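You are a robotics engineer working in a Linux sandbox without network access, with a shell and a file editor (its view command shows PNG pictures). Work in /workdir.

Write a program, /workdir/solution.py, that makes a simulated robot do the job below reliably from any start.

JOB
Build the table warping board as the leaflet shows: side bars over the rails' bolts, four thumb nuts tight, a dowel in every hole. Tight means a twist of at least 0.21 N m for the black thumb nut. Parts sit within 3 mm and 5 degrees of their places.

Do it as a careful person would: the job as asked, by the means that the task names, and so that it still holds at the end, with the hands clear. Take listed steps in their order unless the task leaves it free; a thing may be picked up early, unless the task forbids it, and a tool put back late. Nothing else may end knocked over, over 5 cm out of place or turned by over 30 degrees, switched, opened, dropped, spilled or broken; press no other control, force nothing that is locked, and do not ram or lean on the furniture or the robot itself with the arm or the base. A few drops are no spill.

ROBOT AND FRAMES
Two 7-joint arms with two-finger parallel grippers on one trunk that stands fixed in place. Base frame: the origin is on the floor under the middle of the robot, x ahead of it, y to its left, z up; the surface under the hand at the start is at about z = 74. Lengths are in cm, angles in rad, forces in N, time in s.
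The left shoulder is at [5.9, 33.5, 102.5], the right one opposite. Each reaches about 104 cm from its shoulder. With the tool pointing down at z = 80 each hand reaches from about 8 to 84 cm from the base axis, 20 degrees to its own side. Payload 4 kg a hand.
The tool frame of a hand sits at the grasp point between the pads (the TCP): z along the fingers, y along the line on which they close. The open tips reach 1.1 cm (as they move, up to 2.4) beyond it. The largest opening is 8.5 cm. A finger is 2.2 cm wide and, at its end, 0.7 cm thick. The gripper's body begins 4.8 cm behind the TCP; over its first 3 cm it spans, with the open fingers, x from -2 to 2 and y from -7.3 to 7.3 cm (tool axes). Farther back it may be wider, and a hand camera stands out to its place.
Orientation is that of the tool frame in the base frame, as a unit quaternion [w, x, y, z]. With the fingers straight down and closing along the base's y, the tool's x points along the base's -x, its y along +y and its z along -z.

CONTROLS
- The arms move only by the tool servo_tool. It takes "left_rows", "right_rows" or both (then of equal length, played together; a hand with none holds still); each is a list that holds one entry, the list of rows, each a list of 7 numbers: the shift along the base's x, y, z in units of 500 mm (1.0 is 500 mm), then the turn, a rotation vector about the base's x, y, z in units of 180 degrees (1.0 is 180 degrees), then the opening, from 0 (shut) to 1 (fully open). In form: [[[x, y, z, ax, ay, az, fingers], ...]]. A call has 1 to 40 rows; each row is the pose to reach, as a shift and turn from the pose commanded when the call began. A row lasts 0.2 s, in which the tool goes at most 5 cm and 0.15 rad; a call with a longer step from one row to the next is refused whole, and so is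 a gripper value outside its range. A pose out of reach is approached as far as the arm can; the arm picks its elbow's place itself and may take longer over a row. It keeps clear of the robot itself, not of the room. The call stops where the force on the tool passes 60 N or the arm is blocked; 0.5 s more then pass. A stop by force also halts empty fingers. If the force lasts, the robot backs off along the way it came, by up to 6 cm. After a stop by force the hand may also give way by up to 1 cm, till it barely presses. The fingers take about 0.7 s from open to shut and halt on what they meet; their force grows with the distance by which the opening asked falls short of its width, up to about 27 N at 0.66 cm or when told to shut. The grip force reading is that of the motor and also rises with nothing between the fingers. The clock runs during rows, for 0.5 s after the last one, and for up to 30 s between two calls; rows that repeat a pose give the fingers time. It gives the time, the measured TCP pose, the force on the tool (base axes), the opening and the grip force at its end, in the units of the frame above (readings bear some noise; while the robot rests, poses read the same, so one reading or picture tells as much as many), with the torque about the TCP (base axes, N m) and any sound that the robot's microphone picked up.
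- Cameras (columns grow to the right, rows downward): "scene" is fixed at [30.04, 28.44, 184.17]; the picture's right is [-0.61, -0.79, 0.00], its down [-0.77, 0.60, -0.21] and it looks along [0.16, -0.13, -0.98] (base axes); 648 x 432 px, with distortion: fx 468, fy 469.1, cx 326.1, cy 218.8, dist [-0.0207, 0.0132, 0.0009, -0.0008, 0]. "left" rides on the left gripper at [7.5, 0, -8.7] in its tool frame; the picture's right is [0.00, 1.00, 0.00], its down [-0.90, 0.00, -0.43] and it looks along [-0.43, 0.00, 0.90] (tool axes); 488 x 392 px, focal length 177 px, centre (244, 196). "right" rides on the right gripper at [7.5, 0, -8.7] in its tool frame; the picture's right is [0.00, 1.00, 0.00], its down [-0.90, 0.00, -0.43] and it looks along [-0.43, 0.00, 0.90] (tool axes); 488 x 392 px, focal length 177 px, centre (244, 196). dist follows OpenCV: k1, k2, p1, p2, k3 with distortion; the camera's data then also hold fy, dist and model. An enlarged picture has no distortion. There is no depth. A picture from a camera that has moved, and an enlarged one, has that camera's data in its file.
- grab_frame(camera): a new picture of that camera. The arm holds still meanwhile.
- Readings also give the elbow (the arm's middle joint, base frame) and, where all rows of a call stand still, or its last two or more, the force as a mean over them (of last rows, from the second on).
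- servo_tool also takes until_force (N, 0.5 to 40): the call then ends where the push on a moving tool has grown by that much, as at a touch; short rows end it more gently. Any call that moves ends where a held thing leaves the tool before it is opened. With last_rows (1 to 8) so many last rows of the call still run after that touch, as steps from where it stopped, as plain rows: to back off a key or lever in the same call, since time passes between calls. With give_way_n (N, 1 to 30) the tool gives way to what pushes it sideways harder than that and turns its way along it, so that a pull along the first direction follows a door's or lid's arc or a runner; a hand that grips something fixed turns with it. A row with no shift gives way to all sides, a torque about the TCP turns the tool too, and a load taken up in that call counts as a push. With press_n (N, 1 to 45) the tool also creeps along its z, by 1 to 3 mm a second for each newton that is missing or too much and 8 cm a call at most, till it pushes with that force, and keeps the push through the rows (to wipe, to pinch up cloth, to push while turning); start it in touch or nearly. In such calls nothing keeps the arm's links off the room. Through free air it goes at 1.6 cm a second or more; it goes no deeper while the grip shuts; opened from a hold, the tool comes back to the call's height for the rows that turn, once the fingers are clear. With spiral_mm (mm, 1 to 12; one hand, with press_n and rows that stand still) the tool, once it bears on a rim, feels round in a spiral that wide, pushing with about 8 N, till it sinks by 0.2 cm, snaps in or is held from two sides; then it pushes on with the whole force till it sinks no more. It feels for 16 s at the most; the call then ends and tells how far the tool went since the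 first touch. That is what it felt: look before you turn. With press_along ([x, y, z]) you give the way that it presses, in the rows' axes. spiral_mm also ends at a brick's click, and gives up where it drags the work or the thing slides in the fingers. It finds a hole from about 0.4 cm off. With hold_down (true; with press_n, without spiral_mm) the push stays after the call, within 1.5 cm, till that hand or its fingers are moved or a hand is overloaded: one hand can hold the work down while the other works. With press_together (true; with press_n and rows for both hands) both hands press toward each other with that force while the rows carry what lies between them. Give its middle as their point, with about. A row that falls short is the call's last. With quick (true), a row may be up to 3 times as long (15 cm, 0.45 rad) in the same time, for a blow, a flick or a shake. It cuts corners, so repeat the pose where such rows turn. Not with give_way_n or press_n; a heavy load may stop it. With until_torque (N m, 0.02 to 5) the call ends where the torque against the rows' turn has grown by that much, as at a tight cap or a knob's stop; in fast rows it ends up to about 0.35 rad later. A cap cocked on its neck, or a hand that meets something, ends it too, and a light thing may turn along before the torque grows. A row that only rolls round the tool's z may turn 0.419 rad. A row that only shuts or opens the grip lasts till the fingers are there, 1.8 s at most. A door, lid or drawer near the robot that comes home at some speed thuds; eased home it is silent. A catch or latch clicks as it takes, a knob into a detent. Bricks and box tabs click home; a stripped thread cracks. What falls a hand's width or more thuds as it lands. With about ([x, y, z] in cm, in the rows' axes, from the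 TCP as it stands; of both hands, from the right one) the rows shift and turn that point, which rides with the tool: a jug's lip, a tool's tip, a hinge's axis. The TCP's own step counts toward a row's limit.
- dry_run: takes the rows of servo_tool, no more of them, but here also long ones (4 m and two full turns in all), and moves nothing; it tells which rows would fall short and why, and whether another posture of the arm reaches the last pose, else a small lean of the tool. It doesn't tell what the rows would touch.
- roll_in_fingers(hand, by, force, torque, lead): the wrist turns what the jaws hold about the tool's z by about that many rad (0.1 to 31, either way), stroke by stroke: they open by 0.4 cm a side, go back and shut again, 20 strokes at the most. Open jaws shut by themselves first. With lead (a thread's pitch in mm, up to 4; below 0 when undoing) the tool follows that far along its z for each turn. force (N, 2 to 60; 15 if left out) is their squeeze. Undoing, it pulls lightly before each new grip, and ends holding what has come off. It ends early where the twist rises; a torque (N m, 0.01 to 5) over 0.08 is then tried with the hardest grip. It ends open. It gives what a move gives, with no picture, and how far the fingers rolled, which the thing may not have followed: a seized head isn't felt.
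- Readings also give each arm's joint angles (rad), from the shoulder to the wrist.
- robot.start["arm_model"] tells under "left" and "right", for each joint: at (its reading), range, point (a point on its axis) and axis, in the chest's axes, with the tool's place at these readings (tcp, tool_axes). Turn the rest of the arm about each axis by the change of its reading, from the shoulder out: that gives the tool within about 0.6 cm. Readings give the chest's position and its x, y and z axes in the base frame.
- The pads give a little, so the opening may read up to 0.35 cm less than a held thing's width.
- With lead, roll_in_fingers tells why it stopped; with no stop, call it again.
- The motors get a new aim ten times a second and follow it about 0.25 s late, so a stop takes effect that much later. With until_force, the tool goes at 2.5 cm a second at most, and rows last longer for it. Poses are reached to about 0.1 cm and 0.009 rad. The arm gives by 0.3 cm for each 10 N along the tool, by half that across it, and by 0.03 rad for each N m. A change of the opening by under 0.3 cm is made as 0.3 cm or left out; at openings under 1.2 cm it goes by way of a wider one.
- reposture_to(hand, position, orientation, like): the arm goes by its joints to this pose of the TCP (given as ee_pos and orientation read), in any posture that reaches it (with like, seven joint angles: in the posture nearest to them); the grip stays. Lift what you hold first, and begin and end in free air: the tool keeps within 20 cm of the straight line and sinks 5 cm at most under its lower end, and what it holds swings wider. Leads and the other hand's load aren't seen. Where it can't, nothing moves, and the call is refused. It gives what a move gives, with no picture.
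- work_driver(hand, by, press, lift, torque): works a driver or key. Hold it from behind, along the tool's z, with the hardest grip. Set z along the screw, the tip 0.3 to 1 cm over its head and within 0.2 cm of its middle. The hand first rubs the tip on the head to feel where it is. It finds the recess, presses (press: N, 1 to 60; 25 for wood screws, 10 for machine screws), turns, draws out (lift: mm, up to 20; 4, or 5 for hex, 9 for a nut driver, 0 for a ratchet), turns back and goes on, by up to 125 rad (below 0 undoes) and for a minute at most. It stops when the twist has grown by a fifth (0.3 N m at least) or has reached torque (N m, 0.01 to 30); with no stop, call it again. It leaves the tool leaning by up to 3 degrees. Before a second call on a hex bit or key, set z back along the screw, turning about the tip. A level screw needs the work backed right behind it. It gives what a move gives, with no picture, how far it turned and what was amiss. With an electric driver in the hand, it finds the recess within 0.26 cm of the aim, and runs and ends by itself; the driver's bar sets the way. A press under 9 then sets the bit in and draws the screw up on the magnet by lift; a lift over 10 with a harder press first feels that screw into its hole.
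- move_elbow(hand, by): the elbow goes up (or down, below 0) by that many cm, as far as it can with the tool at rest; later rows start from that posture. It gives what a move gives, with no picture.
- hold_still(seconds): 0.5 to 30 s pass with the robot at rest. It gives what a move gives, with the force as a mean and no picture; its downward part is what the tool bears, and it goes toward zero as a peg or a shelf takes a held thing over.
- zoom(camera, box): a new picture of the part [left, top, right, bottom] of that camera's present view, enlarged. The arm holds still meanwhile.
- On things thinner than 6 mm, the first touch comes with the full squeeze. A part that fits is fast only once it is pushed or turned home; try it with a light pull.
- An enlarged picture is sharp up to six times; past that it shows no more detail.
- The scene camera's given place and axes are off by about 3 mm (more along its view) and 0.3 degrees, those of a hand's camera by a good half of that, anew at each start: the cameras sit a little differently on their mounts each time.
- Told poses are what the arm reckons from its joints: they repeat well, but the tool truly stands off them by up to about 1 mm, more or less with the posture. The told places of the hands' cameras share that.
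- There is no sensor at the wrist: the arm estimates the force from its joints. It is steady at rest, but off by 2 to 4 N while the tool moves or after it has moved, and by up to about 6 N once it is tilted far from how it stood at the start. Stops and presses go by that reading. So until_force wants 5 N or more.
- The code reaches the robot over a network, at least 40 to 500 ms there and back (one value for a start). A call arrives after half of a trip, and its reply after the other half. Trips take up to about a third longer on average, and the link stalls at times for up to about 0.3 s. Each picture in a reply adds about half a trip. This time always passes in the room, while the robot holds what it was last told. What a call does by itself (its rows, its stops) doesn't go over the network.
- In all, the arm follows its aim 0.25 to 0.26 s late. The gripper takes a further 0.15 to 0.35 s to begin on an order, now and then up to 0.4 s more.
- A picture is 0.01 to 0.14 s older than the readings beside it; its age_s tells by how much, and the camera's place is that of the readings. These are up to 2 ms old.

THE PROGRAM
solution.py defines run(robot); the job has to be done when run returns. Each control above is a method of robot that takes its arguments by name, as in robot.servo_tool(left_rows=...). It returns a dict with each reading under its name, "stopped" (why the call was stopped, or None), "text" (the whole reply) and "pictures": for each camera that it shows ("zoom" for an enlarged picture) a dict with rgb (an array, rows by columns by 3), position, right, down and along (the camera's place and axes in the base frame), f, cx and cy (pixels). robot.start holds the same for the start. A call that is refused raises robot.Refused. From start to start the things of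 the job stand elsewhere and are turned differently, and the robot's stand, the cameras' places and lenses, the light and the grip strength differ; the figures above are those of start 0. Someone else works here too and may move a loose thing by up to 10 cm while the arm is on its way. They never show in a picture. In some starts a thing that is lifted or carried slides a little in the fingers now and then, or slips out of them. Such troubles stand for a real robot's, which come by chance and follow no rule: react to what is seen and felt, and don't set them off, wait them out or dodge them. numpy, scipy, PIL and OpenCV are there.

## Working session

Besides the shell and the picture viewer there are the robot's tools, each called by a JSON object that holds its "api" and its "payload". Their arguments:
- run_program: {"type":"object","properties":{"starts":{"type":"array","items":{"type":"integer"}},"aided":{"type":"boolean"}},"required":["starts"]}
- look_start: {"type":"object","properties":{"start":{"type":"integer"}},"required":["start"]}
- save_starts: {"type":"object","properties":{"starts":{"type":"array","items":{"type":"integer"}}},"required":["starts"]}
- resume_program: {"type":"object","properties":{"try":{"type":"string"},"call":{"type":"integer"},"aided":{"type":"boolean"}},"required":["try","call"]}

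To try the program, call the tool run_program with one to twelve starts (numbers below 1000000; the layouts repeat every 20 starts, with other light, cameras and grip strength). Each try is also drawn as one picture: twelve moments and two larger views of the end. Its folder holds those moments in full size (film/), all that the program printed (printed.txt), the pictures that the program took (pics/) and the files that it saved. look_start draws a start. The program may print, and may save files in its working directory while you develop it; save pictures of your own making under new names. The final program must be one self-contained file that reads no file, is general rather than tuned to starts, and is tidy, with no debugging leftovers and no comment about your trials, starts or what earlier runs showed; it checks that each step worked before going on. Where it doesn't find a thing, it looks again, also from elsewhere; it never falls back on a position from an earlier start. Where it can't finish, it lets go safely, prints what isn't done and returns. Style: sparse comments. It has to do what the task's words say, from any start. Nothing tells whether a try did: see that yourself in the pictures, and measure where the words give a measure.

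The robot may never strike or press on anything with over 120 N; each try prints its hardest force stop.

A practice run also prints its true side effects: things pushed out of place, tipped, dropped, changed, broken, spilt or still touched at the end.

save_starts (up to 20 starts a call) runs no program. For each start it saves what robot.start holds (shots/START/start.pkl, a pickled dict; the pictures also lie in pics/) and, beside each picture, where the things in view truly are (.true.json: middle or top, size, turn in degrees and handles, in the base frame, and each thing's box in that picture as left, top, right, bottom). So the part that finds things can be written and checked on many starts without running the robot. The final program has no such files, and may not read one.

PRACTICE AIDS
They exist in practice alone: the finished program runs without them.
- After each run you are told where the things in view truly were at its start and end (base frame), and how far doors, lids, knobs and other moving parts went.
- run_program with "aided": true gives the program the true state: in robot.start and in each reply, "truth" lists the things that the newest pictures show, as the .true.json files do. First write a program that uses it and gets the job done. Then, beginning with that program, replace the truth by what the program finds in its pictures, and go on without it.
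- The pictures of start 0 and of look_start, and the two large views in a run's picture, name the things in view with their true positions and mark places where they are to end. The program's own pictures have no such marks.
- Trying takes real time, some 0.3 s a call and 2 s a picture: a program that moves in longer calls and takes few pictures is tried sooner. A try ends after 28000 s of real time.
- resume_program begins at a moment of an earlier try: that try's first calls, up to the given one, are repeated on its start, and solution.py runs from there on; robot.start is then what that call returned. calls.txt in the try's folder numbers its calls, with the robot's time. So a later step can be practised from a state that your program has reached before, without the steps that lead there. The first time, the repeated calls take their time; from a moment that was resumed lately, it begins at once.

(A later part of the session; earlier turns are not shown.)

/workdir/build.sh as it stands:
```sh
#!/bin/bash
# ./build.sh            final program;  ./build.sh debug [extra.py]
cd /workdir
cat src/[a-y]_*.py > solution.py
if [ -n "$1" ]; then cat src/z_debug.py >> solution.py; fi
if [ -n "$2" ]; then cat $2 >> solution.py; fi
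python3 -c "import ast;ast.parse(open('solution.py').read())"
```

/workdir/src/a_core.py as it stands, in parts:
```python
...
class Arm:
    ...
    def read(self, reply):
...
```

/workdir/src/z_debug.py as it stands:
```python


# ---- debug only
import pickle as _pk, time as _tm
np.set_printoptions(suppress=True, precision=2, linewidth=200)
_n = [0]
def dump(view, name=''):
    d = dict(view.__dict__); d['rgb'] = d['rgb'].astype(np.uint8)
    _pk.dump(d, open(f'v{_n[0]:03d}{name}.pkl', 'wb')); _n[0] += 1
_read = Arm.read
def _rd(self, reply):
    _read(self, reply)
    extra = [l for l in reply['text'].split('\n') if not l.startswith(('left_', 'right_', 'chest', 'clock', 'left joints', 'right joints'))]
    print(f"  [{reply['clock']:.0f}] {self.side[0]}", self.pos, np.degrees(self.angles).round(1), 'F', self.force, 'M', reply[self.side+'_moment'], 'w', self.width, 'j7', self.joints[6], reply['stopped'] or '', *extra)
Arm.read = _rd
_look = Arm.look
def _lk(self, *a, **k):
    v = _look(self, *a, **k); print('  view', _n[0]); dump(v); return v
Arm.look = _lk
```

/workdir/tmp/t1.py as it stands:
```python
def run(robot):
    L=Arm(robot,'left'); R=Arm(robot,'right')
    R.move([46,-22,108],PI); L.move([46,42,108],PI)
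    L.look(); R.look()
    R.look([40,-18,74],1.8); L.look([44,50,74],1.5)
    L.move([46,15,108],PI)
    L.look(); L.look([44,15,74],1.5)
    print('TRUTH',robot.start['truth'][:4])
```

View /workdir/tmp/m.png

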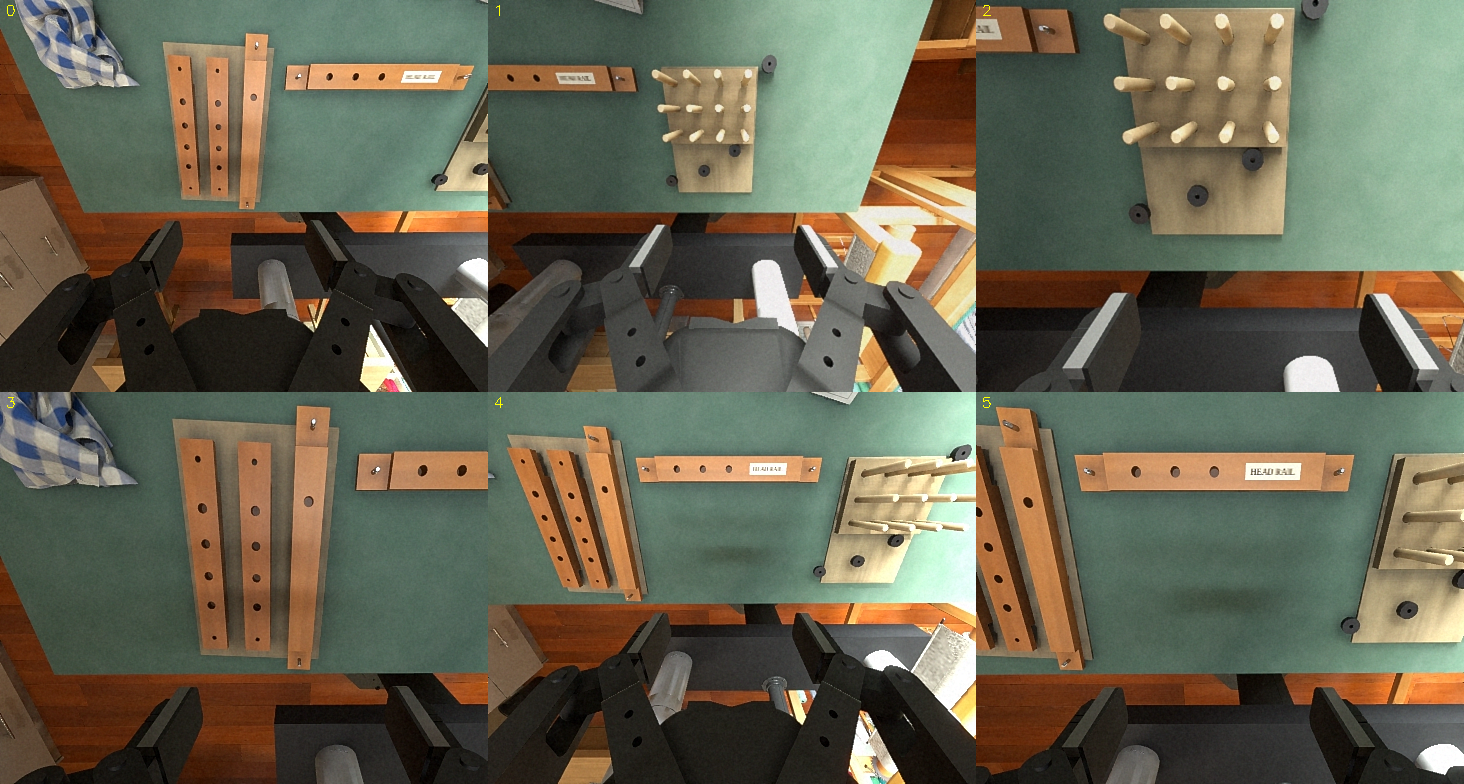

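{"api": "run_program", "payload": {"starts": [1,2,3,4,5,6,7,8,9,10], "aided": true}}

```text
start 1: the program ran to its end; ended at 18 s after 11 calls; force stops 0; side effects: none; picture: runs/007_start1/film.png
truly, at the start (base frame, cm): head rail middle [49.5, 9.5, 75.7], turned -102.0 degrees; foot rail middle [40.9, 36.2, 76.3], turned 3.0 degrees; side bar middle [40.6, 43.2, 75.8], turned -87.0 degrees; side bar middle [46.4, 51.6, 75.8], turned 84.0 degrees; birch dowel middle [39.5, -15.7, 80.3], turned -90.0 degrees; birch dowel middle [39.5, -20.2, 80.3], turned -90.0 degrees; birch dowel middle [39.5, -24.7, 80.3], turned -90.0 degrees; birch dowel middle [39.5, -29.2, 80.3], turned -90.0 degrees; birch dowel middle [44.0, -15.7, 80.3], turned -90.0 degrees; birch dowel middle [44.0, -20.2, 80.3], turned -90.0 degrees; birch dowel middle [44.0, -24.7, 80.3], turned -90.0 degrees; birch dowel middle [44.0, -29.2, 80.3], turned -90.0 degrees; birch dowel middle [48.5, -15.7, 80.3], turned -90.0 degrees; birch dowel middle [48.5, -20.2, 80.3], turned -90.0 degrees; birch dowel middle [48.5, -24.7, 80.3], turned -90.0 degrees; birch dowel middle [48.5, -29.2, 80.3], turned -90.0 degrees
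truly, at the end (base frame, cm): head rail middle [49.5, 9.5, 75.7], turned -102.0 degrees; foot rail middle [40.9, 36.2, 76.3], turned 3.0 degrees; side bar middle [40.6, 43.2, 75.8], turned -87.0 degrees; side bar middle [46.4, 51.6, 75.8], turned 84.0 degrees; birch dowel middle [39.5, -15.7, 80.3], turned -90.0 degrees; birch dowel middle [39.5, -20.2, 80.3], turned -90.0 degrees; birch dowel middle [39.5, -24.7, 80.3], turned -90.0 degrees; birch dowel middle [39.5, -29.2, 80.3], turned -90.0 degrees; birch dowel middle [44.0, -15.7, 80.3], turned -90.0 degrees; birch dowel middle [44.0, -20.2, 80.3], turned -90.0 degrees; birch dowel middle [44.0, -24.7, 80.3], turned -90.0 degrees; birch dowel middle [44.0, -29.2, 80.3], turned -90.0 degrees; birch dowel middle [48.5, -15.7, 80.3], turned -90.0 degrees; birch dowel middle [48.5, -20.2, 80.3], turned -90.0 degrees; birch dowel middle [48.5, -24.7, 80.3], turned -90.0 degrees; birch dowel middle [48.5, -29.2, 80.3], turned -90.0 degrees
  [0] l [ 45.48   6.83 106.37] [0.1 0.  0. ] F [0. 0. 0.] M [0.0, 0.0, 0.0] w 8.51 j7 2.442 
  [0] r [ 52.56 -37.54  99.49] [0. 0. 0.] F [0. 0. 0.] M [0.0, 0.0, 0.0] w 8.51 j7 -2.456 
  [5] r [ 46.54 -23.39 107.25] [164.6   0.3  -0. ] F [ 1.5 -1.2  0.5] M [0.07, 0.02, 0.1] w 8.51 j7 -0.335 
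  [6] r [ 46.02 -21.98 108.06] [180.1  -0.1   0.2] F [1.2 0.3 0.3] M [-0.1, 0.04, -0.03] w 8.51 j7 -0.122 
  [11] l [ 45.93  38.94 107.88] [164.4   0.1   0.1] F [ 2.6 -2.2 -2.5] M [0.44, 0.33, -0.07] w 8.51 j7 0.487 
  [12] l [ 46.01  41.98 108.02] [180.1   0.1   0. ] F [ 2.1 -2.5 -0.8] M [0.4, 0.22, -0.03] w 8.51 j7 0.3 
  view 0
  view 1
  view 2
  view 3
  [16] l [ 45.99  14.93 107.99] [180.    0.2  -0.2] F [ 1.4  1.5 -1.3] M [-0.23, 0.33, -0.21] w 8.51 j7 -0.38 
  view 4
  view 5
TRUTH [{'name': 'head rail', 'centre': [49.5, 9.5, 75.7], 'size': [36.0, 4.0, 3.4], 'yaw': -102.0, 'tilt': 0, 'foot_top_z': [74.0, 77.4]}, {'name': 'foot rail', 'centre': [40.9, 36.2, 76.3], 'size': [36.0, 4.0, 3.4], 'yaw': 3.0, 'tilt': 0, 'foot_top_z': [74.6, 78.0]}, {'name': 'side bar', 'centre': [40.6, 43.2, 75.8], 'size': [4.0, 28.0, 2.4], 'yaw': -87.0, 'tilt': 0, 'foot_top_z': [74.6, 77.0]}, {'name': 'side bar', 'centre': [46.4, 51.6, 75.8], 'size': [4.0, 28.0, 2.4], 'yaw': 84.0, 'tilt': 0, 'foot_top_z': [74.6, 77.0]}]

start 2: the program ran to its end; ended at 15 s after 11 calls; force stops 0; side effects: none; picture: runs/007_start2/film.png
truly, at the start (base frame, cm): head rail middle [49.5, 16.9, 75.7], turned -94.0 degrees; foot rail middle [40.3, 45.5, 76.3], turned 8.0 degrees; side bar middle [39.3, 52.5, 75.8], turned -82.0 degrees; side bar middle [38.4, 59.4, 75.8], turned -82.0 degrees; birch dowel middle [39.5, -5.7, 80.3], turned -90.0 degrees; birch dowel middle [39.5, -10.2, 80.3], turned -90.0 degrees; birch dowel middle [39.5, -14.7, 80.3], turned -90.0 degrees; birch dowel middle [39.5, -19.2, 80.3], turned -90.0 degrees; birch dowel middle [44.0, -5.7, 80.3], turned -90.0 degrees; birch dowel middle [44.0, -10.2, 80.3], turned -90.0 degrees; birch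 dowel middle [44.0, -14.7, 80.3], turned -90.0 degrees; birch dowel middle [44.0, -19.2, 80.3], turned -90.0 degrees; birch dowel middle [48.5, -5.7, 80.3], turned -90.0 degrees; birch dowel middle [48.5, -10.2, 80.3], turned -90.0 degrees; birch dowel middle [48.5, -14.7, 80.3], turned -90.0 degrees; birch dowel middle [48.5, -19.2, 80.3], turned -90.0 degrees
truly, at the end (base frame, cm): head rail middle [49.5, 16.9, 75.7], turned -94.0 degrees; foot rail middle [40.3, 45.5, 76.3], turned 8.0 degrees; side bar middle [39.3, 52.5, 75.8], turned -82.0 degrees; side bar middle [38.4, 59.4, 75.8], turned -82.0 degrees; birch dowel middle [39.5, -5.7, 80.3], turned -90.0 degrees; birch dowel middle [39.5, -10.2, 80.3], turned -90.0 degrees; birch dowel middle [39.5, -14.7, 80.3], turned -90.0 degrees; birch dowel middle [39.5, -19.2, 80.3], turned -90.0 degrees; birch dowel middle [44.0, -5.7, 80.3], turned -90.0 degrees; birch dowel middle [44.0, -10.2, 80.3], turned -90.0 degrees; birch dowel middle [44.0, -14.7, 80.3], turned -90.0 degrees; birch dowel middle [44.0, -19.2, 80.3], turned -90.0 degrees; birch dowel middle [48.5, -5.7, 80.3], turned -90.0 degrees; birch dowel middle [48.5, -10.2, 80.3], turned -90.0 degrees; birch dowel middle [48.5, -14.7, 80.3], turned -90.0 degrees; birch dowel middle [48.5, -19.2, 80.3], turned -90.0 degrees
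  [0] l [ 47.36  26.68 108.15] [0.1 0.  0. ] F [0. 0. 0.] M [0.0, 0.0, 0.0] w 8.51 j7 2.841 
  [0] r [ 42.46 -17.65 107.1 ] [360.1  -0.1  -0. ] F [0. 0. 0.] M [0.0, 0.0, 0.0] w 8.51 j7 2.527 
  [5] r [ 45.71 -21.7  107.96] [195.5   0.   -0.1] F [-0.6  0.6  0.4] M [-0.04, -0.01, -0.08] w 8.51 j7 -0.066 
  [6] r [ 46.   -22.   108.06] [179.8   0.1  -0.1] F [-1.1  0.9 -1.6] M [-0.17, -0.14, 0.02] w 8.51 j7 -0.319 
  [11] l [ 46.13  40.67 108.06] [164.3   0.1   0.2] F [-0.1 -0.8 -0.1] M [0.15, 0.01, 0.01] w 8.51 j7 0.471 
  [12] l [ 45.97  41.99 107.95] [180.    0.1   0.2] F [-0.8 -2.9  0.4] M [0.39, -0.14, 0.08] w 8.51 j7 0.239 
  view 0
  view 1
  view 2
  view 3
  [15] l [ 46.03  14.98 108.01] [179.9   0.1  -0. ] F [-0.5 -0.3  1.2] M [-0.06, 0.0, 0.13] w 8.51 j7 -0.459 
  view 4
  view 5
TRUTH [{'name': 'head rail', 'centre': [49.5, 16.9, 75.7], 'size': [36.0, 4.0, 3.4], 'yaw': -94.0, 'tilt': 0, 'foot_top_z': [74.0, 77.4]}, {'name': 'foot rail', 'centre': [40.3, 45.5, 76.3], 'size': [36.0, 4.0, 3.4], 'yaw': 8.0, 'tilt': 0, 'foot_top_z': [74.6, 78.0]}, {'name': 'side bar', 'centre': [39.3, 52.5, 75.8], 'size': [4.0, 28.0, 2.4], 'yaw': -82.0, 'tilt': 0, 'foot_top_z': [74.6, 77.0]}, {'name': 'side bar', 'centre': [38.4, 59.4, 75.8], 'size': [4.0, 28.0, 2.4], 'yaw': -82.0, 'tilt': 0, 'foot_top_z': [74.6, 77.0]}]

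start 3: the program ran to its end; ended at 15 s after 11 calls; force stops 0; side effects: none; picture: runs/007_start3/film.png
truly, at the start (base frame, cm): head rail middle [57.4, 15.7, 75.7], turned -108.0 degrees; foot rail middle [46.7, 40.6, 76.3], turned 3.0 degrees; side bar middle [46.3, 47.6, 75.8], turned -87.0 degrees; side bar middle [47.0, 56.8, 75.8], turned -77.0 degrees; birch dowel middle [44.6, -10.0, 80.3], turned -90.0 degrees; birch dowel middle [44.6, -14.5, 80.3], turned -90.0 degrees; birch dowel middle [44.6, -19.0, 80.3], turned -90.0 degrees; birch dowel middle [44.6, -23.5, 80.3], turned -90.0 degrees; birch dowel middle [49.1, -10.0, 80.3], turned -90.0 degrees; birch dowel middle [49.1, -14.5, 80.3], turned -90.0 degrees; birch dowel middle [49.1, -19.0, 80.3], turned -90.0 degrees; birch dowel middle [49.1, -23.5, 80.3], turned -90.0 degrees; birch dowel middle [53.6, -10.0, 80.3], turned -90.0 degrees; birch dowel middle [53.6, -14.5, 80.3], turned -90.0 degrees; birch dowel middle [53.6, -19.0, 80.3], turned -90.0 degrees; birch dowel middle [53.6, -23.5, 80.3], turned -90.0 degrees
truly, at the end (base frame, cm): head rail middle [57.4, 15.7, 75.7], turned -108.0 degrees; foot rail middle [46.7, 40.6, 76.3], turned 3.0 degrees; side bar middle [46.3, 47.6, 75.8], turned -87.0 degrees; side bar middle [47.0, 56.8, 75.8], turned -77.0 degrees; birch dowel middle [44.6, -10.0, 80.3], turned -90.0 degrees; birch dowel middle [44.6, -14.5, 80.3], turned -90.0 degrees; birch dowel middle [44.6, -19.0, 80.3], turned -90.0 degrees; birch dowel middle [44.6, -23.5, 80.3], turned -90.0 degrees; birch dowel middle [49.1, -10.0, 80.3], turned -90.0 degrees; birch dowel middle [49.1, -14.5, 80.3], turned -90.0 degrees; birch dowel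 middle [49.1, -19.0, 80.3], turned -90.0 degrees; birch dowel middle [49.1, -23.5, 80.3], turned -90.0 degrees; birch dowel middle [53.6, -10.0, 80.3], turned -90.0 degrees; birch dowel middle [53.6, -14.5, 80.3], turned -90.0 degrees; birch dowel middle [53.6, -19.0, 80.3], turned -90.0 degrees; birch dowel middle [53.6, -23.5, 80.3], turned -90.0 degrees
  [0] l [52.17 15.27 99.38] [0.1 0.  0. ] F [0. 0. 0.] M [0.0, 0.0, 0.0] w 8.53 j7 2.538 
  [0] r [ 49.55 -22.38 101.94] [360.   -0.1   0.1] F [0. 0. 0.] M [0.0, 0.0, 0.0] w 8.53 j7 2.424 
  [5] r [ 46.27 -22.05 107.51] [195.4  -0.1  -0. ] F [ 0.7  0.2 -0.6] M [0.13, 0.17, -0.02] w 8.53 j7 -0.117 
  [6] r [ 45.98 -21.96 107.98] [180.1  -0.1  -0. ] F [1.3 0.4 0.2] M [0.03, 0.21, -0.07] w 8.53 j7 -0.368 
  [11] l [ 46.54  39.71 107.31] [164.1   0.2   0.1] F [-1.6 -1.7 -0.4] M [0.24, -0.63, 0.15] w 8.53 j7 0.461 
  [12] l [ 45.96  41.95 107.99] [179.9  -0.2  -0.1] F [-1.6 -0.2 -1.6] M [-0.03, -0.62, 0.3] w 8.53 j7 0.251 
  view 0
  view 1
  view 2
  view 3
  [15] l [ 46.01  15.03 107.98] [179.9   0.    0. ] F [ 0.8 -0.9 -1.9] M [-0.09, -0.05, -0.19] w 8.53 j7 -0.442 
  view 4
  view 5
TRUTH [{'name': 'head rail', 'centre': [57.4, 15.7, 75.7], 'size': [36.0, 4.0, 3.4], 'yaw': -108.0, 'tilt': 0, 'foot_top_z': [74.0, 77.4]}, {'name': 'foot rail', 'centre': [46.7, 40.6, 76.3], 'size': [36.0, 4.0, 3.4], 'yaw': 3.0, 'tilt': 0, 'foot_top_z': [74.6, 78.0]}, {'name': 'side bar', 'centre': [46.3, 47.6, 75.8], 'size': [4.0, 28.0, 2.4], 'yaw': -87.0, 'tilt': 0, 'foot_top_z': [74.6, 77.0]}, {'name': 'side bar', 'centre': [47.0, 56.8, 75.8], 'size': [4.0, 28.0, 2.4], 'yaw': -77.0, 'tilt': 0, 'foot_top_z': [74.6, 77.0]}]

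start 4: the program ran to its end; ended at 19 s after 11 calls; force stops 0; side effects: none; picture: runs/007_start4/film.png
truly, at the start (base frame, cm): head rail middle [57.4, 14.1, 75.7], turned 79.0 degrees; foot rail middle [54.9, 41.4, 76.3], turned -1.0 degrees; side bar middle [55.1, 48.4, 75.8], turned -91.0 degrees; side bar middle [55.2, 55.4, 75.8], turned -91.0 degrees; birch dowel middle [49.5, -10.7, 80.3], turned -90.0 degrees; birch dowel middle [49.5, -15.2, 80.3], turned -90.0 degrees; birch dowel middle [49.5, -19.7, 80.3], turned -90.0 degrees; birch dowel middle [49.5, -24.2, 80.3], turned -90.0 degrees; birch dowel middle [54.0, -10.7, 80.3], turned -90.0 degrees; birch dowel middle [54.0, -15.2, 80.3], turned -90.0 degrees; birch dowel middle [54.0, -19.7, 80.3], turned -90.0 degrees; birch dowel middle [54.0, -24.2, 80.3], turned -90.0 degrees; birch dowel middle [58.5, -10.7, 80.3], turned -90.0 degrees; birch dowel middle [58.5, -15.2, 80.3], turned -90.0 degrees; birch dowel middle [58.5, -19.7, 80.3], turned -90.0 degrees; birch dowel middle [58.5, -24.2, 80.3], turned -90.0 degrees
truly, at the end (base frame, cm): head rail middle [57.4, 14.1, 75.7], turned 79.0 degrees; foot rail middle [54.9, 41.4, 76.3], turned -1.0 degrees; side bar middle [55.1, 48.4, 75.8], turned -91.0 degrees; side bar middle [55.2, 55.4, 75.8], turned -91.0 degrees; birch dowel middle [49.5, -10.7, 80.3], turned -90.0 degrees; birch dowel middle [49.5, -15.2, 80.3], turned -90.0 degrees; birch dowel middle [49.5, -19.7, 80.3], turned -90.0 degrees; birch dowel middle [49.5, -24.2, 80.3], turned -90.0 degrees; birch dowel middle [54.0, -10.7, 80.3], turned -90.0 degrees; birch dowel middle [54.0, -15.2, 80.3], turned -90.0 degrees; birch dowel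 middle [54.0, -19.7, 80.3], turned -90.0 degrees; birch dowel middle [54.0, -24.2, 80.3], turned -90.0 degrees; birch dowel middle [58.5, -10.7, 80.3], turned -90.0 degrees; birch dowel middle [58.5, -15.2, 80.3], turned -90.0 degrees; birch dowel middle [58.5, -19.7, 80.3], turned -90.0 degrees; birch dowel middle [58.5, -24.2, 80.3], turned -90.0 degrees
  [0] l [ 42.92  16.53 108.84] [0.1 0.  0. ] F [0. 0. 0.] M [0.0, 0.0, 0.0] w 8.53 j7 2.388 
  [0] r [ 49.11 -23.3  101.24] [360.   -0.1   0. ] F [0. 0. 0.] M [0.0, 0.0, 0.0] w 8.53 j7 2.463 
  [5] r [ 46.32 -22.15 107.48] [195.4   0.1   0. ] F [ 0.8  1.2 -1.4] M [-0.13, 0.27, 0.17] w 8.53 j7 -0.105 
  [6] r [ 46.02 -21.96 108.01] [180.    0.1  -0.1] F [ 0.6 -0.6 -1.1] M [0.05, 0.23, 0.06] w 8.53 j7 -0.361 
  [11] l [ 45.77  39.81 108.09] [164.3  -0.1   0.4] F [ 0.5 -0.8 -1.5] M [-0.06, 0.04, 0.0] w 8.53 j7 0.358 
  [13] l [ 45.96  42.01 108.  ] [180.    0.1   0. ] F [-0.7 -0.8  0.4] M [-0.21, -0.2, 0.24] w 8.53 j7 0.147 
  view 0
  view 1
  view 2
  view 3
  [17] l [ 45.95  14.94 107.99] [179.9   0.1  -0.3] F [-0.5  0.3 -2.1] M [-0.28, -0.23, 0.31] w 8.53 j7 -0.574 
  view 4
  view 5
TRUTH [{'name': 'head rail', 'centre': [57.4, 14.1, 75.7], 'size': [36.0, 4.0, 3.4], 'yaw': 79.0, 'tilt': 0, 'foot_top_z': [74.0, 77.4]}, {'name': 'foot rail', 'centre': [54.9, 41.4, 76.3], 'size': [36.0, 4.0, 3.4], 'yaw': -1.0, 'tilt': 0, 'foot_top_z': [74.6, 78.0]}, {'name': 'side bar', 'centre': [55.1, 48.4, 75.8], 'size': [4.0, 28.0, 2.4], 'yaw': -91.0, 'tilt': 0, 'foot_top_z': [74.6, 77.0]}, {'name': 'side bar', 'centre': [55.2, 55.4, 75.8], 'size': [4.0, 28.0, 2.4], 'yaw': -91.0, 'tilt': 0, 'foot_top_z': [74.6, 77.0]}]

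start 5: the program ran to its end; ended at 16 s after 11 calls; force stops 0; side effects: none; picture: runs/007_start5/film.png
truly, at the start (base frame, cm): head rail middle [50.3, 19.8, 75.7], turned -83.0 degrees; foot rail middle [42.4, 48.9, 76.3], turned -4.0 degrees; side bar middle [42.9, 55.9, 75.8], turned -94.0 degrees; side bar middle [43.3, 62.9, 75.8], turned -94.0 degrees; birch dowel middle [39.5, -5.7, 80.3], turned -90.0 degrees; birch dowel middle [39.5, -10.2, 80.3], turned -90.0 degrees; birch dowel middle [39.5, -14.7, 80.3], turned -90.0 degrees; birch dowel middle [39.5, -19.2, 80.3], turned -90.0 degrees; birch dowel middle [44.0, -5.7, 80.3], turned -90.0 degrees; birch dowel middle [44.0, -10.2, 80.3], turned -90.0 degrees; birch dowel middle [44.0, -14.7, 80.3], turned -90.0 degrees; birch dowel middle [44.0, -19.2, 80.3], turned -90.0 degrees; birch dowel middle [48.5, -5.7, 80.3], turned -90.0 degrees; birch dowel middle [48.5, -10.2, 80.3], turned -90.0 degrees; birch dowel middle [48.5, -14.7, 80.3], turned -90.0 degrees; birch dowel middle [48.5, -19.2, 80.3], turned -90.0 degrees
truly, at the end (base frame, cm): head rail middle [50.3, 19.8, 75.7], turned -83.0 degrees; foot rail middle [42.4, 48.9, 76.3], turned -4.0 degrees; side bar middle [42.9, 55.9, 75.8], turned -94.0 degrees; side bar middle [43.3, 62.9, 75.8], turned -94.0 degrees; birch dowel middle [39.5, -5.7, 80.3], turned -90.0 degrees; birch dowel middle [39.5, -10.2, 80.3], turned -90.0 degrees; birch dowel middle [39.5, -14.7, 80.3], turned -90.0 degrees; birch dowel middle [39.5, -19.2, 80.3], turned -90.0 degrees; birch dowel middle [44.0, -5.7, 80.3], turned -90.0 degrees; birch dowel middle [44.0, -10.2, 80.3], turned -90.0 degrees; birch dowel middle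 [44.0, -14.7, 80.3], turned -90.0 degrees; birch dowel middle [44.0, -19.2, 80.3], turned -90.0 degrees; birch dowel middle [48.5, -5.7, 80.3], turned -90.0 degrees; birch dowel middle [48.5, -10.2, 80.3], turned -90.0 degrees; birch dowel middle [48.5, -14.7, 80.3], turned -90.0 degrees; birch dowel middle [48.5, -19.2, 80.3], turned -90.0 degrees
  [0] l [ 48.36  24.76 103.32] [0.1 0.  0. ] F [0. 0. 0.] M [0.0, 0.0, 0.0] w 8.52 j7 2.827 
  [0] r [ 49.76 -21.82 101.58] [360.   -0.1   0.1] F [0. 0. 0.] M [0.0, 0.0, 0.0] w 8.52 j7 2.436 
  [5] r [ 46.35 -22.   107.39] [195.5   0.   -0.1] F [ 0.9 -2.3  0.5] M [0.21, 0.13, 0.08] w 8.52 j7 -0.105 
  [6] r [ 46.05 -21.97 108.01] [180.    0.1  -0.2] F [ 0.6 -0.7 -0.8] M [-0.01, -0.08, 0.07] w 8.52 j7 -0.358 
  [11] l [ 46.28  40.54 107.61] [164.4   0.2   0.1] F [-0.5 -1.2 -0.7] M [0.25, -0.15, -0.02] w 8.52 j7 0.503 
  [12] l [ 45.99  42.   107.96] [180.1  -0.2  -0. ] F [-0.3  0.1 -0.1] M [-0.02, -0.06, -0.13] w 8.52 j7 0.272 
  view 0
  view 1
  view 2
  view 3
  [15] l [ 45.98  14.88 107.97] [179.9  -0.2  -0.2] F [ 0.2  0.  -1.5] M [-0.15, 0.06, 0.03] w 8.52 j7 -0.424 
  view 4
  view 5
TRUTH [{'name': 'head rail', 'centre': [50.3, 19.8, 75.7], 'size': [36.0, 4.0, 3.4], 'yaw': -83.0, 'tilt': 0, 'foot_top_z': [74.0, 77.4]}, {'name': 'foot rail', 'centre': [42.4, 48.9, 76.3], 'size': [36.0, 4.0, 3.4], 'yaw': -4.0, 'tilt': 0, 'foot_top_z': [74.6, 78.0]}, {'name': 'side bar', 'centre': [42.9, 55.9, 75.8], 'size': [4.0, 28.0, 2.4], 'yaw': -94.0, 'tilt': 0, 'foot_top_z': [74.6, 77.0]}, {'name': 'side bar', 'centre': [43.3, 62.9, 75.8], 'size': [4.0, 28.0, 2.4], 'yaw': -94.0, 'tilt': 0, 'foot_top_z': [74.6, 77.0]}]

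start 6: the program ran to its end; ended at 15 s after 11 calls; force stops 0; side effects: none; picture: runs/007_start6/film.png
truly, at the start (base frame, cm): head rail middle [54.9, 7.1, 75.7], turned -84.0 degrees; foot rail middle [45.8, 36.0, 76.3], turned 2.0 degrees; side bar middle [45.5, 43.1, 75.8], turned -88.0 degrees; side bar middle [45.3, 50.1, 75.8], turned -88.0 degrees; birch dowel middle [44.5, -15.7, 80.3], turned -90.0 degrees; birch dowel middle [44.5, -20.2, 80.3], turned -90.0 degrees; birch dowel middle [44.5, -24.7, 80.3], turned -90.0 degrees; birch dowel middle [44.5, -29.2, 80.3], turned -90.0 degrees; birch dowel middle [49.0, -15.7, 80.3], turned -90.0 degrees; birch dowel middle [49.0, -20.2, 80.3], turned -90.0 degrees; birch dowel middle [49.0, -24.7, 80.3], turned -90.0 degrees; birch dowel middle [49.0, -29.2, 80.3], turned -90.0 degrees; birch dowel middle [53.5, -15.7, 80.3], turned -90.0 degrees; birch dowel middle [53.5, -20.2, 80.3], turned -90.0 degrees; birch dowel middle [53.5, -24.7, 80.3], turned -90.0 degrees; birch dowel middle [53.5, -29.2, 80.3], turned -90.0 degrees
truly, at the end (base frame, cm): head rail middle [54.9, 7.1, 75.7], turned -84.0 degrees; foot rail middle [45.8, 36.0, 76.3], turned 2.0 degrees; side bar middle [45.5, 43.1, 75.8], turned -88.0 degrees; side bar middle [45.3, 50.1, 75.8], turned -88.0 degrees; birch dowel middle [44.5, -15.7, 80.3], turned -90.0 degrees; birch dowel middle [44.5, -20.2, 80.3], turned -90.0 degrees; birch dowel middle [44.5, -24.7, 80.3], turned -90.0 degrees; birch dowel middle [44.5, -29.2, 80.3], turned -90.0 degrees; birch dowel middle [49.0, -15.7, 80.3], turned -90.0 degrees; birch dowel middle [49.0, -20.2, 80.3], turned -90.0 degrees; birch dowel middle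 [49.0, -24.7, 80.3], turned -90.0 degrees; birch dowel middle [49.0, -29.2, 80.3], turned -90.0 degrees; birch dowel middle [53.5, -15.7, 80.3], turned -90.0 degrees; birch dowel middle [53.5, -20.2, 80.3], turned -90.0 degrees; birch dowel middle [53.5, -24.7, 80.3], turned -90.0 degrees; birch dowel middle [53.5, -29.2, 80.3], turned -90.0 degrees
  [0] l [ 45.29   7.93 103.35] [0.1 0.  0. ] F [0. 0. 0.] M [0.0, 0.0, 0.0] w 8.53 j7 2.442 
  [0] r [ 48.28 -24.94 101.81] [360.   0.   0.] F [0. 0. 0.] M [0.0, 0.0, 0.0] w 8.53 j7 2.44 
  [5] r [ 46.17 -22.26 107.45] [195.5  -0.1  -0.1] F [-0.5 -0.1 -1.1] M [0.09, 0.11, 0.0] w 8.53 j7 -0.124 
  [6] r [ 46.   -22.05 107.99] [180.1   0.   -0.2] F [1.6 0.1 0.1] M [-0.06, 0.19, -0.08] w 8.53 j7 -0.38 
  [10] l [ 45.97  38.99 107.62] [164.1   0.1  -0. ] F [-0.1 -1.1  0. ] M [0.37, 0.1, 0.18] w 8.53 j7 0.485 
  [11] l [ 46.    41.98 107.94] [180.    0.1   0.1] F [-0.2 -1.3  0.1] M [0.33, 0.04, -0.01] w 8.53 j7 0.297 
  view 0
  view 1
  view 2
  view 3
  [15] l [ 46.01  15.02 108.02] [179.9   0.1  -0. ] F [-0.4  1.3 -0.4] M [0.02, 0.11, 0.01] w 8.53 j7 -0.38 
  view 4
  view 5
TRUTH [{'name': 'head rail', 'centre': [54.9, 7.1, 75.7], 'size': [36.0, 4.0, 3.4], 'yaw': -84.0, 'tilt': 0, 'foot_top_z': [74.0, 77.4]}, {'name': 'foot rail', 'centre': [45.8, 36.0, 76.3], 'size': [36.0, 4.0, 3.4], 'yaw': 2.0, 'tilt': 0, 'foot_top_z': [74.6, 78.0]}, {'name': 'side bar', 'centre': [45.5, 43.1, 75.8], 'size': [4.0, 28.0, 2.4], 'yaw': -88.0, 'tilt': 0, 'foot_top_z': [74.6, 77.0]}, {'name': 'side bar', 'centre': [45.3, 50.1, 75.8], 'size': [4.0, 28.0, 2.4], 'yaw': -88.0, 'tilt': 0, 'foot_top_z': [74.6, 77.0]}]

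start 7: the program ran to its end; ended at 18 s after 11 calls; force stops 0; side effects: none; picture: runs/007_start7/film.png
truly, at the start (base frame, cm): head rail middle [52.0, 11.7, 75.7], turned -121.0 degrees; foot rail middle [45.2, 35.9, 76.3], turned -3.0 degrees; side bar middle [45.6, 42.9, 75.8], turned -93.0 degrees; side bar middle [45.2, 52.8, 75.8], turned 95.0 degrees; birch dowel middle [44.5, -15.8, 80.3], turned -90.0 degrees; birch dowel middle [44.5, -20.3, 80.3], turned -90.0 degrees; birch dowel middle [44.5, -24.8, 80.3], turned -90.0 degrees; birch dowel middle [44.5, -29.3, 80.3], turned -90.0 degrees; birch dowel middle [49.0, -15.8, 80.3], turned -90.0 degrees; birch dowel middle [49.0, -20.3, 80.3], turned -90.0 degrees; birch dowel middle [49.0, -24.8, 80.3], turned -90.0 degrees; birch dowel middle [49.0, -29.3, 80.3], turned -90.0 degrees; birch dowel middle [53.5, -15.8, 80.3], turned -90.0 degrees; birch dowel middle [53.5, -20.3, 80.3], turned -90.0 degrees; birch dowel middle [53.5, -24.8, 80.3], turned -90.0 degrees; birch dowel middle [53.5, -29.3, 80.3], turned -90.0 degrees
truly, at the end (base frame, cm): head rail middle [52.0, 11.7, 75.7], turned -121.0 degrees; foot rail middle [45.2, 35.9, 76.3], turned -3.0 degrees; side bar middle [45.6, 42.9, 75.8], turned -93.0 degrees; side bar middle [45.2, 52.8, 75.8], turned 95.0 degrees; birch dowel middle [44.5, -15.8, 80.3], turned -90.0 degrees; birch dowel middle [44.5, -20.3, 80.3], turned -90.0 degrees; birch dowel middle [44.5, -24.8, 80.3], turned -90.0 degrees; birch dowel middle [44.5, -29.3, 80.3], turned -90.0 degrees; birch dowel middle [49.0, -15.8, 80.3], turned -90.0 degrees; birch dowel middle [49.0, -20.3, 80.3], turned -90.0 degrees; birch dowel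 middle [49.0, -24.8, 80.3], turned -90.0 degrees; birch dowel middle [49.0, -29.3, 80.3], turned -90.0 degrees; birch dowel middle [53.5, -15.8, 80.3], turned -90.0 degrees; birch dowel middle [53.5, -20.3, 80.3], turned -90.0 degrees; birch dowel middle [53.5, -24.8, 80.3], turned -90.0 degrees; birch dowel middle [53.5, -29.3, 80.3], turned -90.0 degrees
  [0] l [ 50.7   19.47 101.28] [0.  0.1 0. ] F [0. 0. 0.] M [0.0, 0.0, 0.0] w 8.53 j7 2.508 
  [0] r [ 51.24 -28.36  99.85] [360.   0.   0.] F [0. 0. 0.] M [0.0, 0.0, 0.0] w 8.53 j7 2.604 
  [5] r [ 46.45 -22.53 107.31] [195.7   0.    0. ] F [0.5 1.7 0.4] M [-0.24, -0.04, -0.13] w 8.53 j7 -0.079 
  [6] r [ 46.04 -21.99 107.99] [180.    0.1  -0.1] F [-0.2  0.1  0.1] M [0.2, -0.24, -0.15] w 8.53 j7 -0.351 
  [11] l [ 46.45  40.03 107.48] [164.6  -0.   -0.2] F [ 0.2  0.6 -1.3] M [-0.19, -0.17, 0.02] w 8.53 j7 0.394 
  [12] l [ 45.95  42.04 107.99] [179.9   0.1   0.1] F [-0.2 -1.2 -0.5] M [0.23, -0.25, 0.09] w 8.53 j7 0.199 
  view 0
  view 1
  view 2
  view 3
  [17] l [ 45.98  15.02 107.99] [179.8  -0.   -0.1] F [ 0.   2.  -0.8] M [-0.24, 0.13, 0.08] w 8.53 j7 -0.506 
  view 4
  view 5
TRUTH [{'name': 'head rail', 'centre': [52.0, 11.7, 75.7], 'size': [36.0, 4.0, 3.4], 'yaw': -121.0, 'tilt': 0, 'foot_top_z': [74.0, 77.4]}, {'name': 'foot rail', 'centre': [45.2, 35.9, 76.3], 'size': [36.0, 4.0, 3.4], 'yaw': -3.0, 'tilt': 0, 'foot_top_z': [74.6, 78.0]}, {'name': 'side bar', 'centre': [45.6, 42.9, 75.8], 'size': [4.0, 28.0, 2.4], 'yaw': -93.0, 'tilt': 0, 'foot_top_z': [74.6, 77.0]}, {'name': 'side bar', 'centre': [45.2, 52.8, 75.8], 'size': [4.0, 28.0, 2.4], 'yaw': 95.0, 'tilt': 0, 'foot_top_z': [74.6, 77.0]}]

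start 8: the program ran to its end; ended at 18 s after 11 calls; force stops 0; side effects: none; picture: runs/007_start8/film.png
truly, at the start (base frame, cm): head rail middle [50.0, 22.9, 75.7], turned -89.0 degrees; foot rail middle [42.5, 50.9, 76.3], turned 3.0 degrees; side bar middle [42.2, 58.0, 75.8], turned -87.0 degrees; side bar middle [41.9, 65.0, 75.8], turned -87.0 degrees; birch dowel middle [40.7, -0.2, 80.3], turned -92.0 degrees; birch dowel middle [40.5, -4.7, 80.3], turned -92.0 degrees; birch dowel middle [40.3, -9.2, 80.3], turned -92.0 degrees; birch dowel middle [40.1, -13.7, 80.3], turned -92.0 degrees; birch dowel middle [45.1, -0.4, 80.3], turned -92.0 degrees; birch dowel middle [45.0, -4.9, 80.3], turned -92.0 degrees; birch dowel middle [44.8, -9.4, 80.3], turned -92.0 degrees; birch dowel middle [44.6, -13.9, 80.3], turned -92.0 degrees; birch dowel middle [49.6, -0.6, 80.3], turned -92.0 degrees; birch dowel middle [49.5, -5.1, 80.3], turned -92.0 degrees; birch dowel middle [49.3, -9.6, 80.3], turned -92.0 degrees; birch dowel middle [49.1, -14.1, 80.3], turned -92.0 degrees
truly, at the end (base frame, cm): head rail middle [50.0, 22.9, 75.7], turned -89.0 degrees; foot rail middle [42.5, 50.9, 76.3], turned 3.0 degrees; side bar middle [42.2, 58.0, 75.8], turned -87.0 degrees; side bar middle [41.9, 65.0, 75.8], turned -87.0 degrees; birch dowel middle [40.7, -0.2, 80.3], turned -92.0 degrees; birch dowel middle [40.5, -4.7, 80.3], turned -92.0 degrees; birch dowel middle [40.3, -9.2, 80.3], turned -92.0 degrees; birch dowel middle [40.1, -13.7, 80.3], turned -92.0 degrees; birch dowel middle [45.1, -0.4, 80.3], turned -92.0 degrees; birch dowel middle [45.0, -4.9, 80.3], turned -92.0 degrees; birch dowel middle [44.8,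 -9.4, 80.3], turned -92.0 degrees; birch dowel middle [44.6, -13.9, 80.3], turned -92.0 degrees; birch dowel middle [49.6, -0.6, 80.3], turned -92.0 degrees; birch dowel middle [49.5, -5.1, 80.3], turned -92.0 degrees; birch dowel middle [49.3, -9.6, 80.3], turned -92.0 degrees; birch dowel middle [49.1, -14.1, 80.3], turned -92.0 degrees
  [0] l [ 44.54  31.12 108.67] [ 0.  -0.1  0. ] F [0. 0. 0.] M [0.0, 0.0, 0.0] w 8.52 j7 2.36 
  [0] r [ 51.6  -16.95 104.3 ] [360.   -0.1   0. ] F [0. 0. 0.] M [0.0, 0.0, 0.0] w 8.52 j7 2.527 
  [5] r [ 46.43 -21.55 107.73] [195.5   0.1  -0.2] F [ 3.6 -0.9 -1.3] M [0.26, 0.26, -0.13] w 8.52 j7 -0.037 
  [6] r [ 46.05 -22.01 107.99] [180.2   0.1   0.1] F [ 2.6 -0.4 -1.5] M [0.06, 0.43, 0.01] w 8.52 j7 -0.29 
  [11] l [ 45.87  41.09 108.08] [164.6   0.    0.2] F [-1.3 -0.3 -0.4] M [-0.09, -0.3, -0.05] w 8.52 j7 0.211 
  [12] l [ 46.06  41.97 108.  ] [180.1   0.3  -0.1] F [-1.9 -1.4 -0.2] M [0.17, -0.34, -0.04] w 8.52 j7 -0.014 
  view 0
  view 1
  view 2
  view 3
  [17] l [ 45.99  14.95 108.  ] [180.    0.2  -0.3] F [-1.4 -1.  -0.6] M [0.05, -0.33, -0.23] w 8.52 j7 -0.712 
  view 4
  view 5
TRUTH [{'name': 'head rail', 'centre': [50.0, 22.9, 75.7], 'size': [36.0, 4.0, 3.4], 'yaw': -89.0, 'tilt': 0, 'foot_top_z': [74.0, 77.4]}, {'name': 'foot rail', 'centre': [42.5, 50.9, 76.3], 'size': [36.0, 4.0, 3.4], 'yaw': 3.0, 'tilt': 0, 'foot_top_z': [74.6, 78.0]}, {'name': 'side bar', 'centre': [42.2, 58.0, 75.8], 'size': [4.0, 28.0, 2.4], 'yaw': -87.0, 'tilt': 0, 'foot_top_z': [74.6, 77.0]}, {'name': 'side bar', 'centre': [41.9, 65.0, 75.8], 'size': [4.0, 28.0, 2.4], 'yaw': -87.0, 'tilt': 0, 'foot_top_z': [74.6, 77.0]}]

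start 9: the program ran to its end; ended at 15 s after 11 calls; force stops 0; side effects: none; picture: runs/007_start9/film.png
truly, at the start (base frame, cm): head rail middle [59.5, 11.0, 75.7], turned -115.0 degrees; foot rail middle [48.0, 41.3, 76.3], turned -3.0 degrees; side bar middle [48.3, 48.3, 75.8], turned -93.0 degrees; side bar middle [48.7, 55.3, 75.8], turned -93.0 degrees; birch dowel middle [49.5, -10.7, 80.3], turned -90.0 degrees; birch dowel middle [49.5, -15.2, 80.3], turned -90.0 degrees; birch dowel middle [49.5, -19.7, 80.3], turned -90.0 degrees; birch dowel middle [49.5, -24.2, 80.3], turned -90.0 degrees; birch dowel middle [54.0, -10.7, 80.3], turned -90.0 degrees; birch dowel middle [54.0, -15.2, 80.3], turned -90.0 degrees; birch dowel middle [54.0, -19.7, 80.3], turned -90.0 degrees; birch dowel middle [54.0, -24.2, 80.3], turned -90.0 degrees; birch dowel middle [58.5, -10.7, 80.3], turned -90.0 degrees; birch dowel middle [58.5, -15.2, 80.3], turned -90.0 degrees; birch dowel middle [58.5, -19.7, 80.3], turned -90.0 degrees; birch dowel middle [58.5, -24.2, 80.3], turned -90.0 degrees
truly, at the end (base frame, cm): head rail middle [59.5, 11.0, 75.7], turned -115.0 degrees; foot rail middle [48.0, 41.3, 76.3], turned -3.0 degrees; side bar middle [48.3, 48.3, 75.8], turned -93.0 degrees; side bar middle [48.7, 55.3, 75.8], turned -93.0 degrees; birch dowel middle [49.5, -10.7, 80.3], turned -90.0 degrees; birch dowel middle [49.5, -15.2, 80.3], turned -90.0 degrees; birch dowel middle [49.5, -19.7, 80.3], turned -90.0 degrees; birch dowel middle [49.5, -24.2, 80.3], turned -90.0 degrees; birch dowel middle [54.0, -10.7, 80.3], turned -90.0 degrees; birch dowel middle [54.0, -15.2, 80.3], turned -90.0 degrees; birch dowel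 middle [54.0, -19.7, 80.3], turned -90.0 degrees; birch dowel middle [54.0, -24.2, 80.3], turned -90.0 degrees; birch dowel middle [58.5, -10.7, 80.3], turned -90.0 degrees; birch dowel middle [58.5, -15.2, 80.3], turned -90.0 degrees; birch dowel middle [58.5, -19.7, 80.3], turned -90.0 degrees; birch dowel middle [58.5, -24.2, 80.3], turned -90.0 degrees
  [0] l [ 44.15  12.91 104.53] [0. 0. 0.] F [0. 0. 0.] M [0.0, 0.0, 0.0] w 8.51 j7 2.403 
  [0] r [ 46.29 -28.48 102.54] [360.   -0.1   0.1] F [0. 0. 0.] M [0.0, 0.0, 0.0] w 8.51 j7 2.354 
  [5] r [ 46.06 -22.64 107.53] [195.5   0.   -0.2] F [-1.3 -3.2  1. ] M [0.47, -0.08, 0.05] w 8.51 j7 -0.18 
  [6] r [ 46.04 -22.01 107.96] [180.    0.    0.1] F [ 0.  -0.4 -1.3] M [0.04, 0.04, -0.04] w 8.51 j7 -0.45 
  [11] l [ 45.83  39.47 107.71] [164.4  -0.2   0. ] F [-1.  -0.2 -0.9] M [0.02, -0.2, 0.16] w 8.51 j7 0.41 
  [12] l [ 45.97  41.96 108.02] [180.1  -0.2  -0.1] F [-1.3 -1.   0.6] M [0.16, -0.3, 0.15] w 8.51 j7 0.209 
  view 0
  view 1
  view 2
  view 3
  [15] l [ 45.99  14.97 108.02] [179.8  -0.1   0. ] F [-1.2  0.5  1.1] M [-0.05, -0.26, 0.16] w 8.51 j7 -0.483 
  view 4
  view 5
TRUTH [{'name': 'head rail', 'centre': [59.5, 11.0, 75.7], 'size': [36.0, 4.0, 3.4], 'yaw': -115.0, 'tilt': 0, 'foot_top_z': [74.0, 77.4]}, {'name': 'foot rail', 'centre': [48.0, 41.3, 76.3], 'size': [36.0, 4.0, 3.4], 'yaw': -3.0, 'tilt': 0, 'foot_top_z': [74.6, 78.0]}, {'name': 'side bar', 'centre': [48.3, 48.3, 75.8], 'size': [4.0, 28.0, 2.4], 'yaw': -93.0, 'tilt': 0, 'foot_top_z': [74.6, 77.0]}, {'name': 'side bar', 'centre': [48.7, 55.3, 75.8], 'size': [4.0, 28.0, 2.4], 'yaw': -93.0, 'tilt': 0, 'foot_top_z': [74.6, 77.0]}]

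start 10: the program ran to its end; ended at 15 s after 11 calls; force stops 0; side effects: none; picture: runs/007_start10/film.png
truly, at the start (base frame, cm): head rail middle [50.3, 15.7, 75.7], turned -86.0 degrees; foot rail middle [42.2, 42.0, 76.3], turned 5.0 degrees; side bar middle [41.5, 49.0, 75.8], turned -85.0 degrees; side bar middle [40.1, 59.0, 75.8], turned 89.0 degrees; birch dowel middle [39.5, -10.7, 80.3], turned -90.0 degrees; birch dowel middle [39.5, -15.2, 80.3], turned -90.0 degrees; birch dowel middle [39.5, -19.7, 80.3], turned -90.0 degrees; birch dowel middle [39.5, -24.2, 80.3], turned -90.0 degrees; birch dowel middle [44.0, -10.7, 80.3], turned -90.0 degrees; birch dowel middle [44.0, -15.2, 80.3], turned -90.0 degrees; birch dowel middle [44.0, -19.7, 80.3], turned -90.0 degrees; birch dowel middle [44.0, -24.2, 80.3], turned -90.0 degrees; birch dowel middle [48.5, -10.7, 80.3], turned -90.0 degrees; birch dowel middle [48.5, -15.2, 80.3], turned -90.0 degrees; birch dowel middle [48.5, -19.7, 80.3], turned -90.0 degrees; birch dowel middle [48.5, -24.2, 80.3], turned -90.0 degrees
truly, at the end (base frame, cm): head rail middle [50.3, 15.7, 75.7], turned -86.0 degrees; foot rail middle [42.2, 42.0, 76.3], turned 5.0 degrees; side bar middle [41.5, 49.0, 75.8], turned -85.0 degrees; side bar middle [40.1, 59.0, 75.8], turned 89.0 degrees; birch dowel middle [39.5, -10.7, 80.3], turned -90.0 degrees; birch dowel middle [39.5, -15.2, 80.3], turned -90.0 degrees; birch dowel middle [39.5, -19.7, 80.3], turned -90.0 degrees; birch dowel middle [39.5, -24.2, 80.3], turned -90.0 degrees; birch dowel middle [44.0, -10.7, 80.3], turned -90.0 degrees; birch dowel middle [44.0, -15.2, 80.3], turned -90.0 degrees; birch dowel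 middle [44.0, -19.7, 80.3], turned -90.0 degrees; birch dowel middle [44.0, -24.2, 80.3], turned -90.0 degrees; birch dowel middle [48.5, -10.7, 80.3], turned -90.0 degrees; birch dowel middle [48.5, -15.2, 80.3], turned -90.0 degrees; birch dowel middle [48.5, -19.7, 80.3], turned -90.0 degrees; birch dowel middle [48.5, -24.2, 80.3], turned -90.0 degrees
  [0] l [ 43.93  13.46 105.16] [ 0.  -0.1  0. ] F [0. 0. 0.] M [0.0, 0.0, 0.0] w 8.52 j7 2.475 
  [0] r [ 49.52 -22.39  99.09] [360.   0.   0.] F [0. 0. 0.] M [0.0, 0.0, 0.0] w 8.52 j7 2.475 
  [5] r [ 46.33 -22.03 107.25] [195.6  -0.2  -0. ] F [-0.3 -0.7 -1.9] M [0.15, 0.05, -0.01] w 8.52 j7 -0.086 
  [6] r [ 45.99 -22.02 108.  ] [179.8  -0.   -0.1] F [-1.6 -0.5  0.9] M [0.12, -0.06, 0.06] w 8.52 j7 -0.344 
  [11] l [ 45.8   39.61 107.75] [164.4   0.2   0.1] F [-0.4  0.  -0.1] M [-0.25, -0.31, -0.06] w 8.52 j7 0.445 
  [12] l [ 46.01  42.02 107.96] [180.1   0.2   0.1] F [ 0.6  0.3 -0.7] M [-0.25, -0.09, -0.08] w 8.52 j7 0.241 
  view 0
  view 1
  view 2
  view 3
  [14] l [ 45.96  14.92 107.94] [179.9   0.2  -0.1] F [ 0.9 -0.1 -1.2] M [-0.27, 0.08, 0.03] w 8.52 j7 -0.463 
  view 4
  view 5
TRUTH [{'name': 'head rail', 'centre': [50.3, 15.7, 75.7], 'size': [36.0, 4.0, 3.4], 'yaw': -86.0, 'tilt': 0, 'foot_top_z': [74.0, 77.4]}, {'name': 'foot rail', 'centre': [42.2, 42.0, 76.3], 'size': [36.0, 4.0, 3.4], 'yaw': 5.0, 'tilt': 0, 'foot_top_z': [74.6, 78.0]}, {'name': 'side bar', 'centre': [41.5, 49.0, 75.8], 'size': [4.0, 28.0, 2.4], 'yaw': -85.0, 'tilt': 0, 'foot_top_z': [74.6, 77.0]}, {'name': 'side bar', 'centre': [40.1, 59.0, 75.8], 'size': [4.0, 28.0, 2.4], 'yaw': 89.0, 'tilt': 0, 'foot_top_z': [74.6, 77.0]}]
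```

```bash
cd /workdir; python3 - <<'E'
s=open('src/z_debug.py').read()
s=s.replace("_n = [0]\n","_n = [0]\n_log = open('log.txt', 'w', buffering=1)\n_print = print\ndef log(*a): _print(*a, file=_log)\ndef print(*a): log('>>', *a); _print(*a)\n_calls = [0]\n")
s=s.replace("    print(f\"  [","    log(f\"  [").replace("print('  view'","log('  view'")
open('src/z_debug.py','w').write(s)
E
sed -i '/TRUTH/d' tmp/t1.py; ./build.sh d tmp/t1.py
```

```text
(no output)
```

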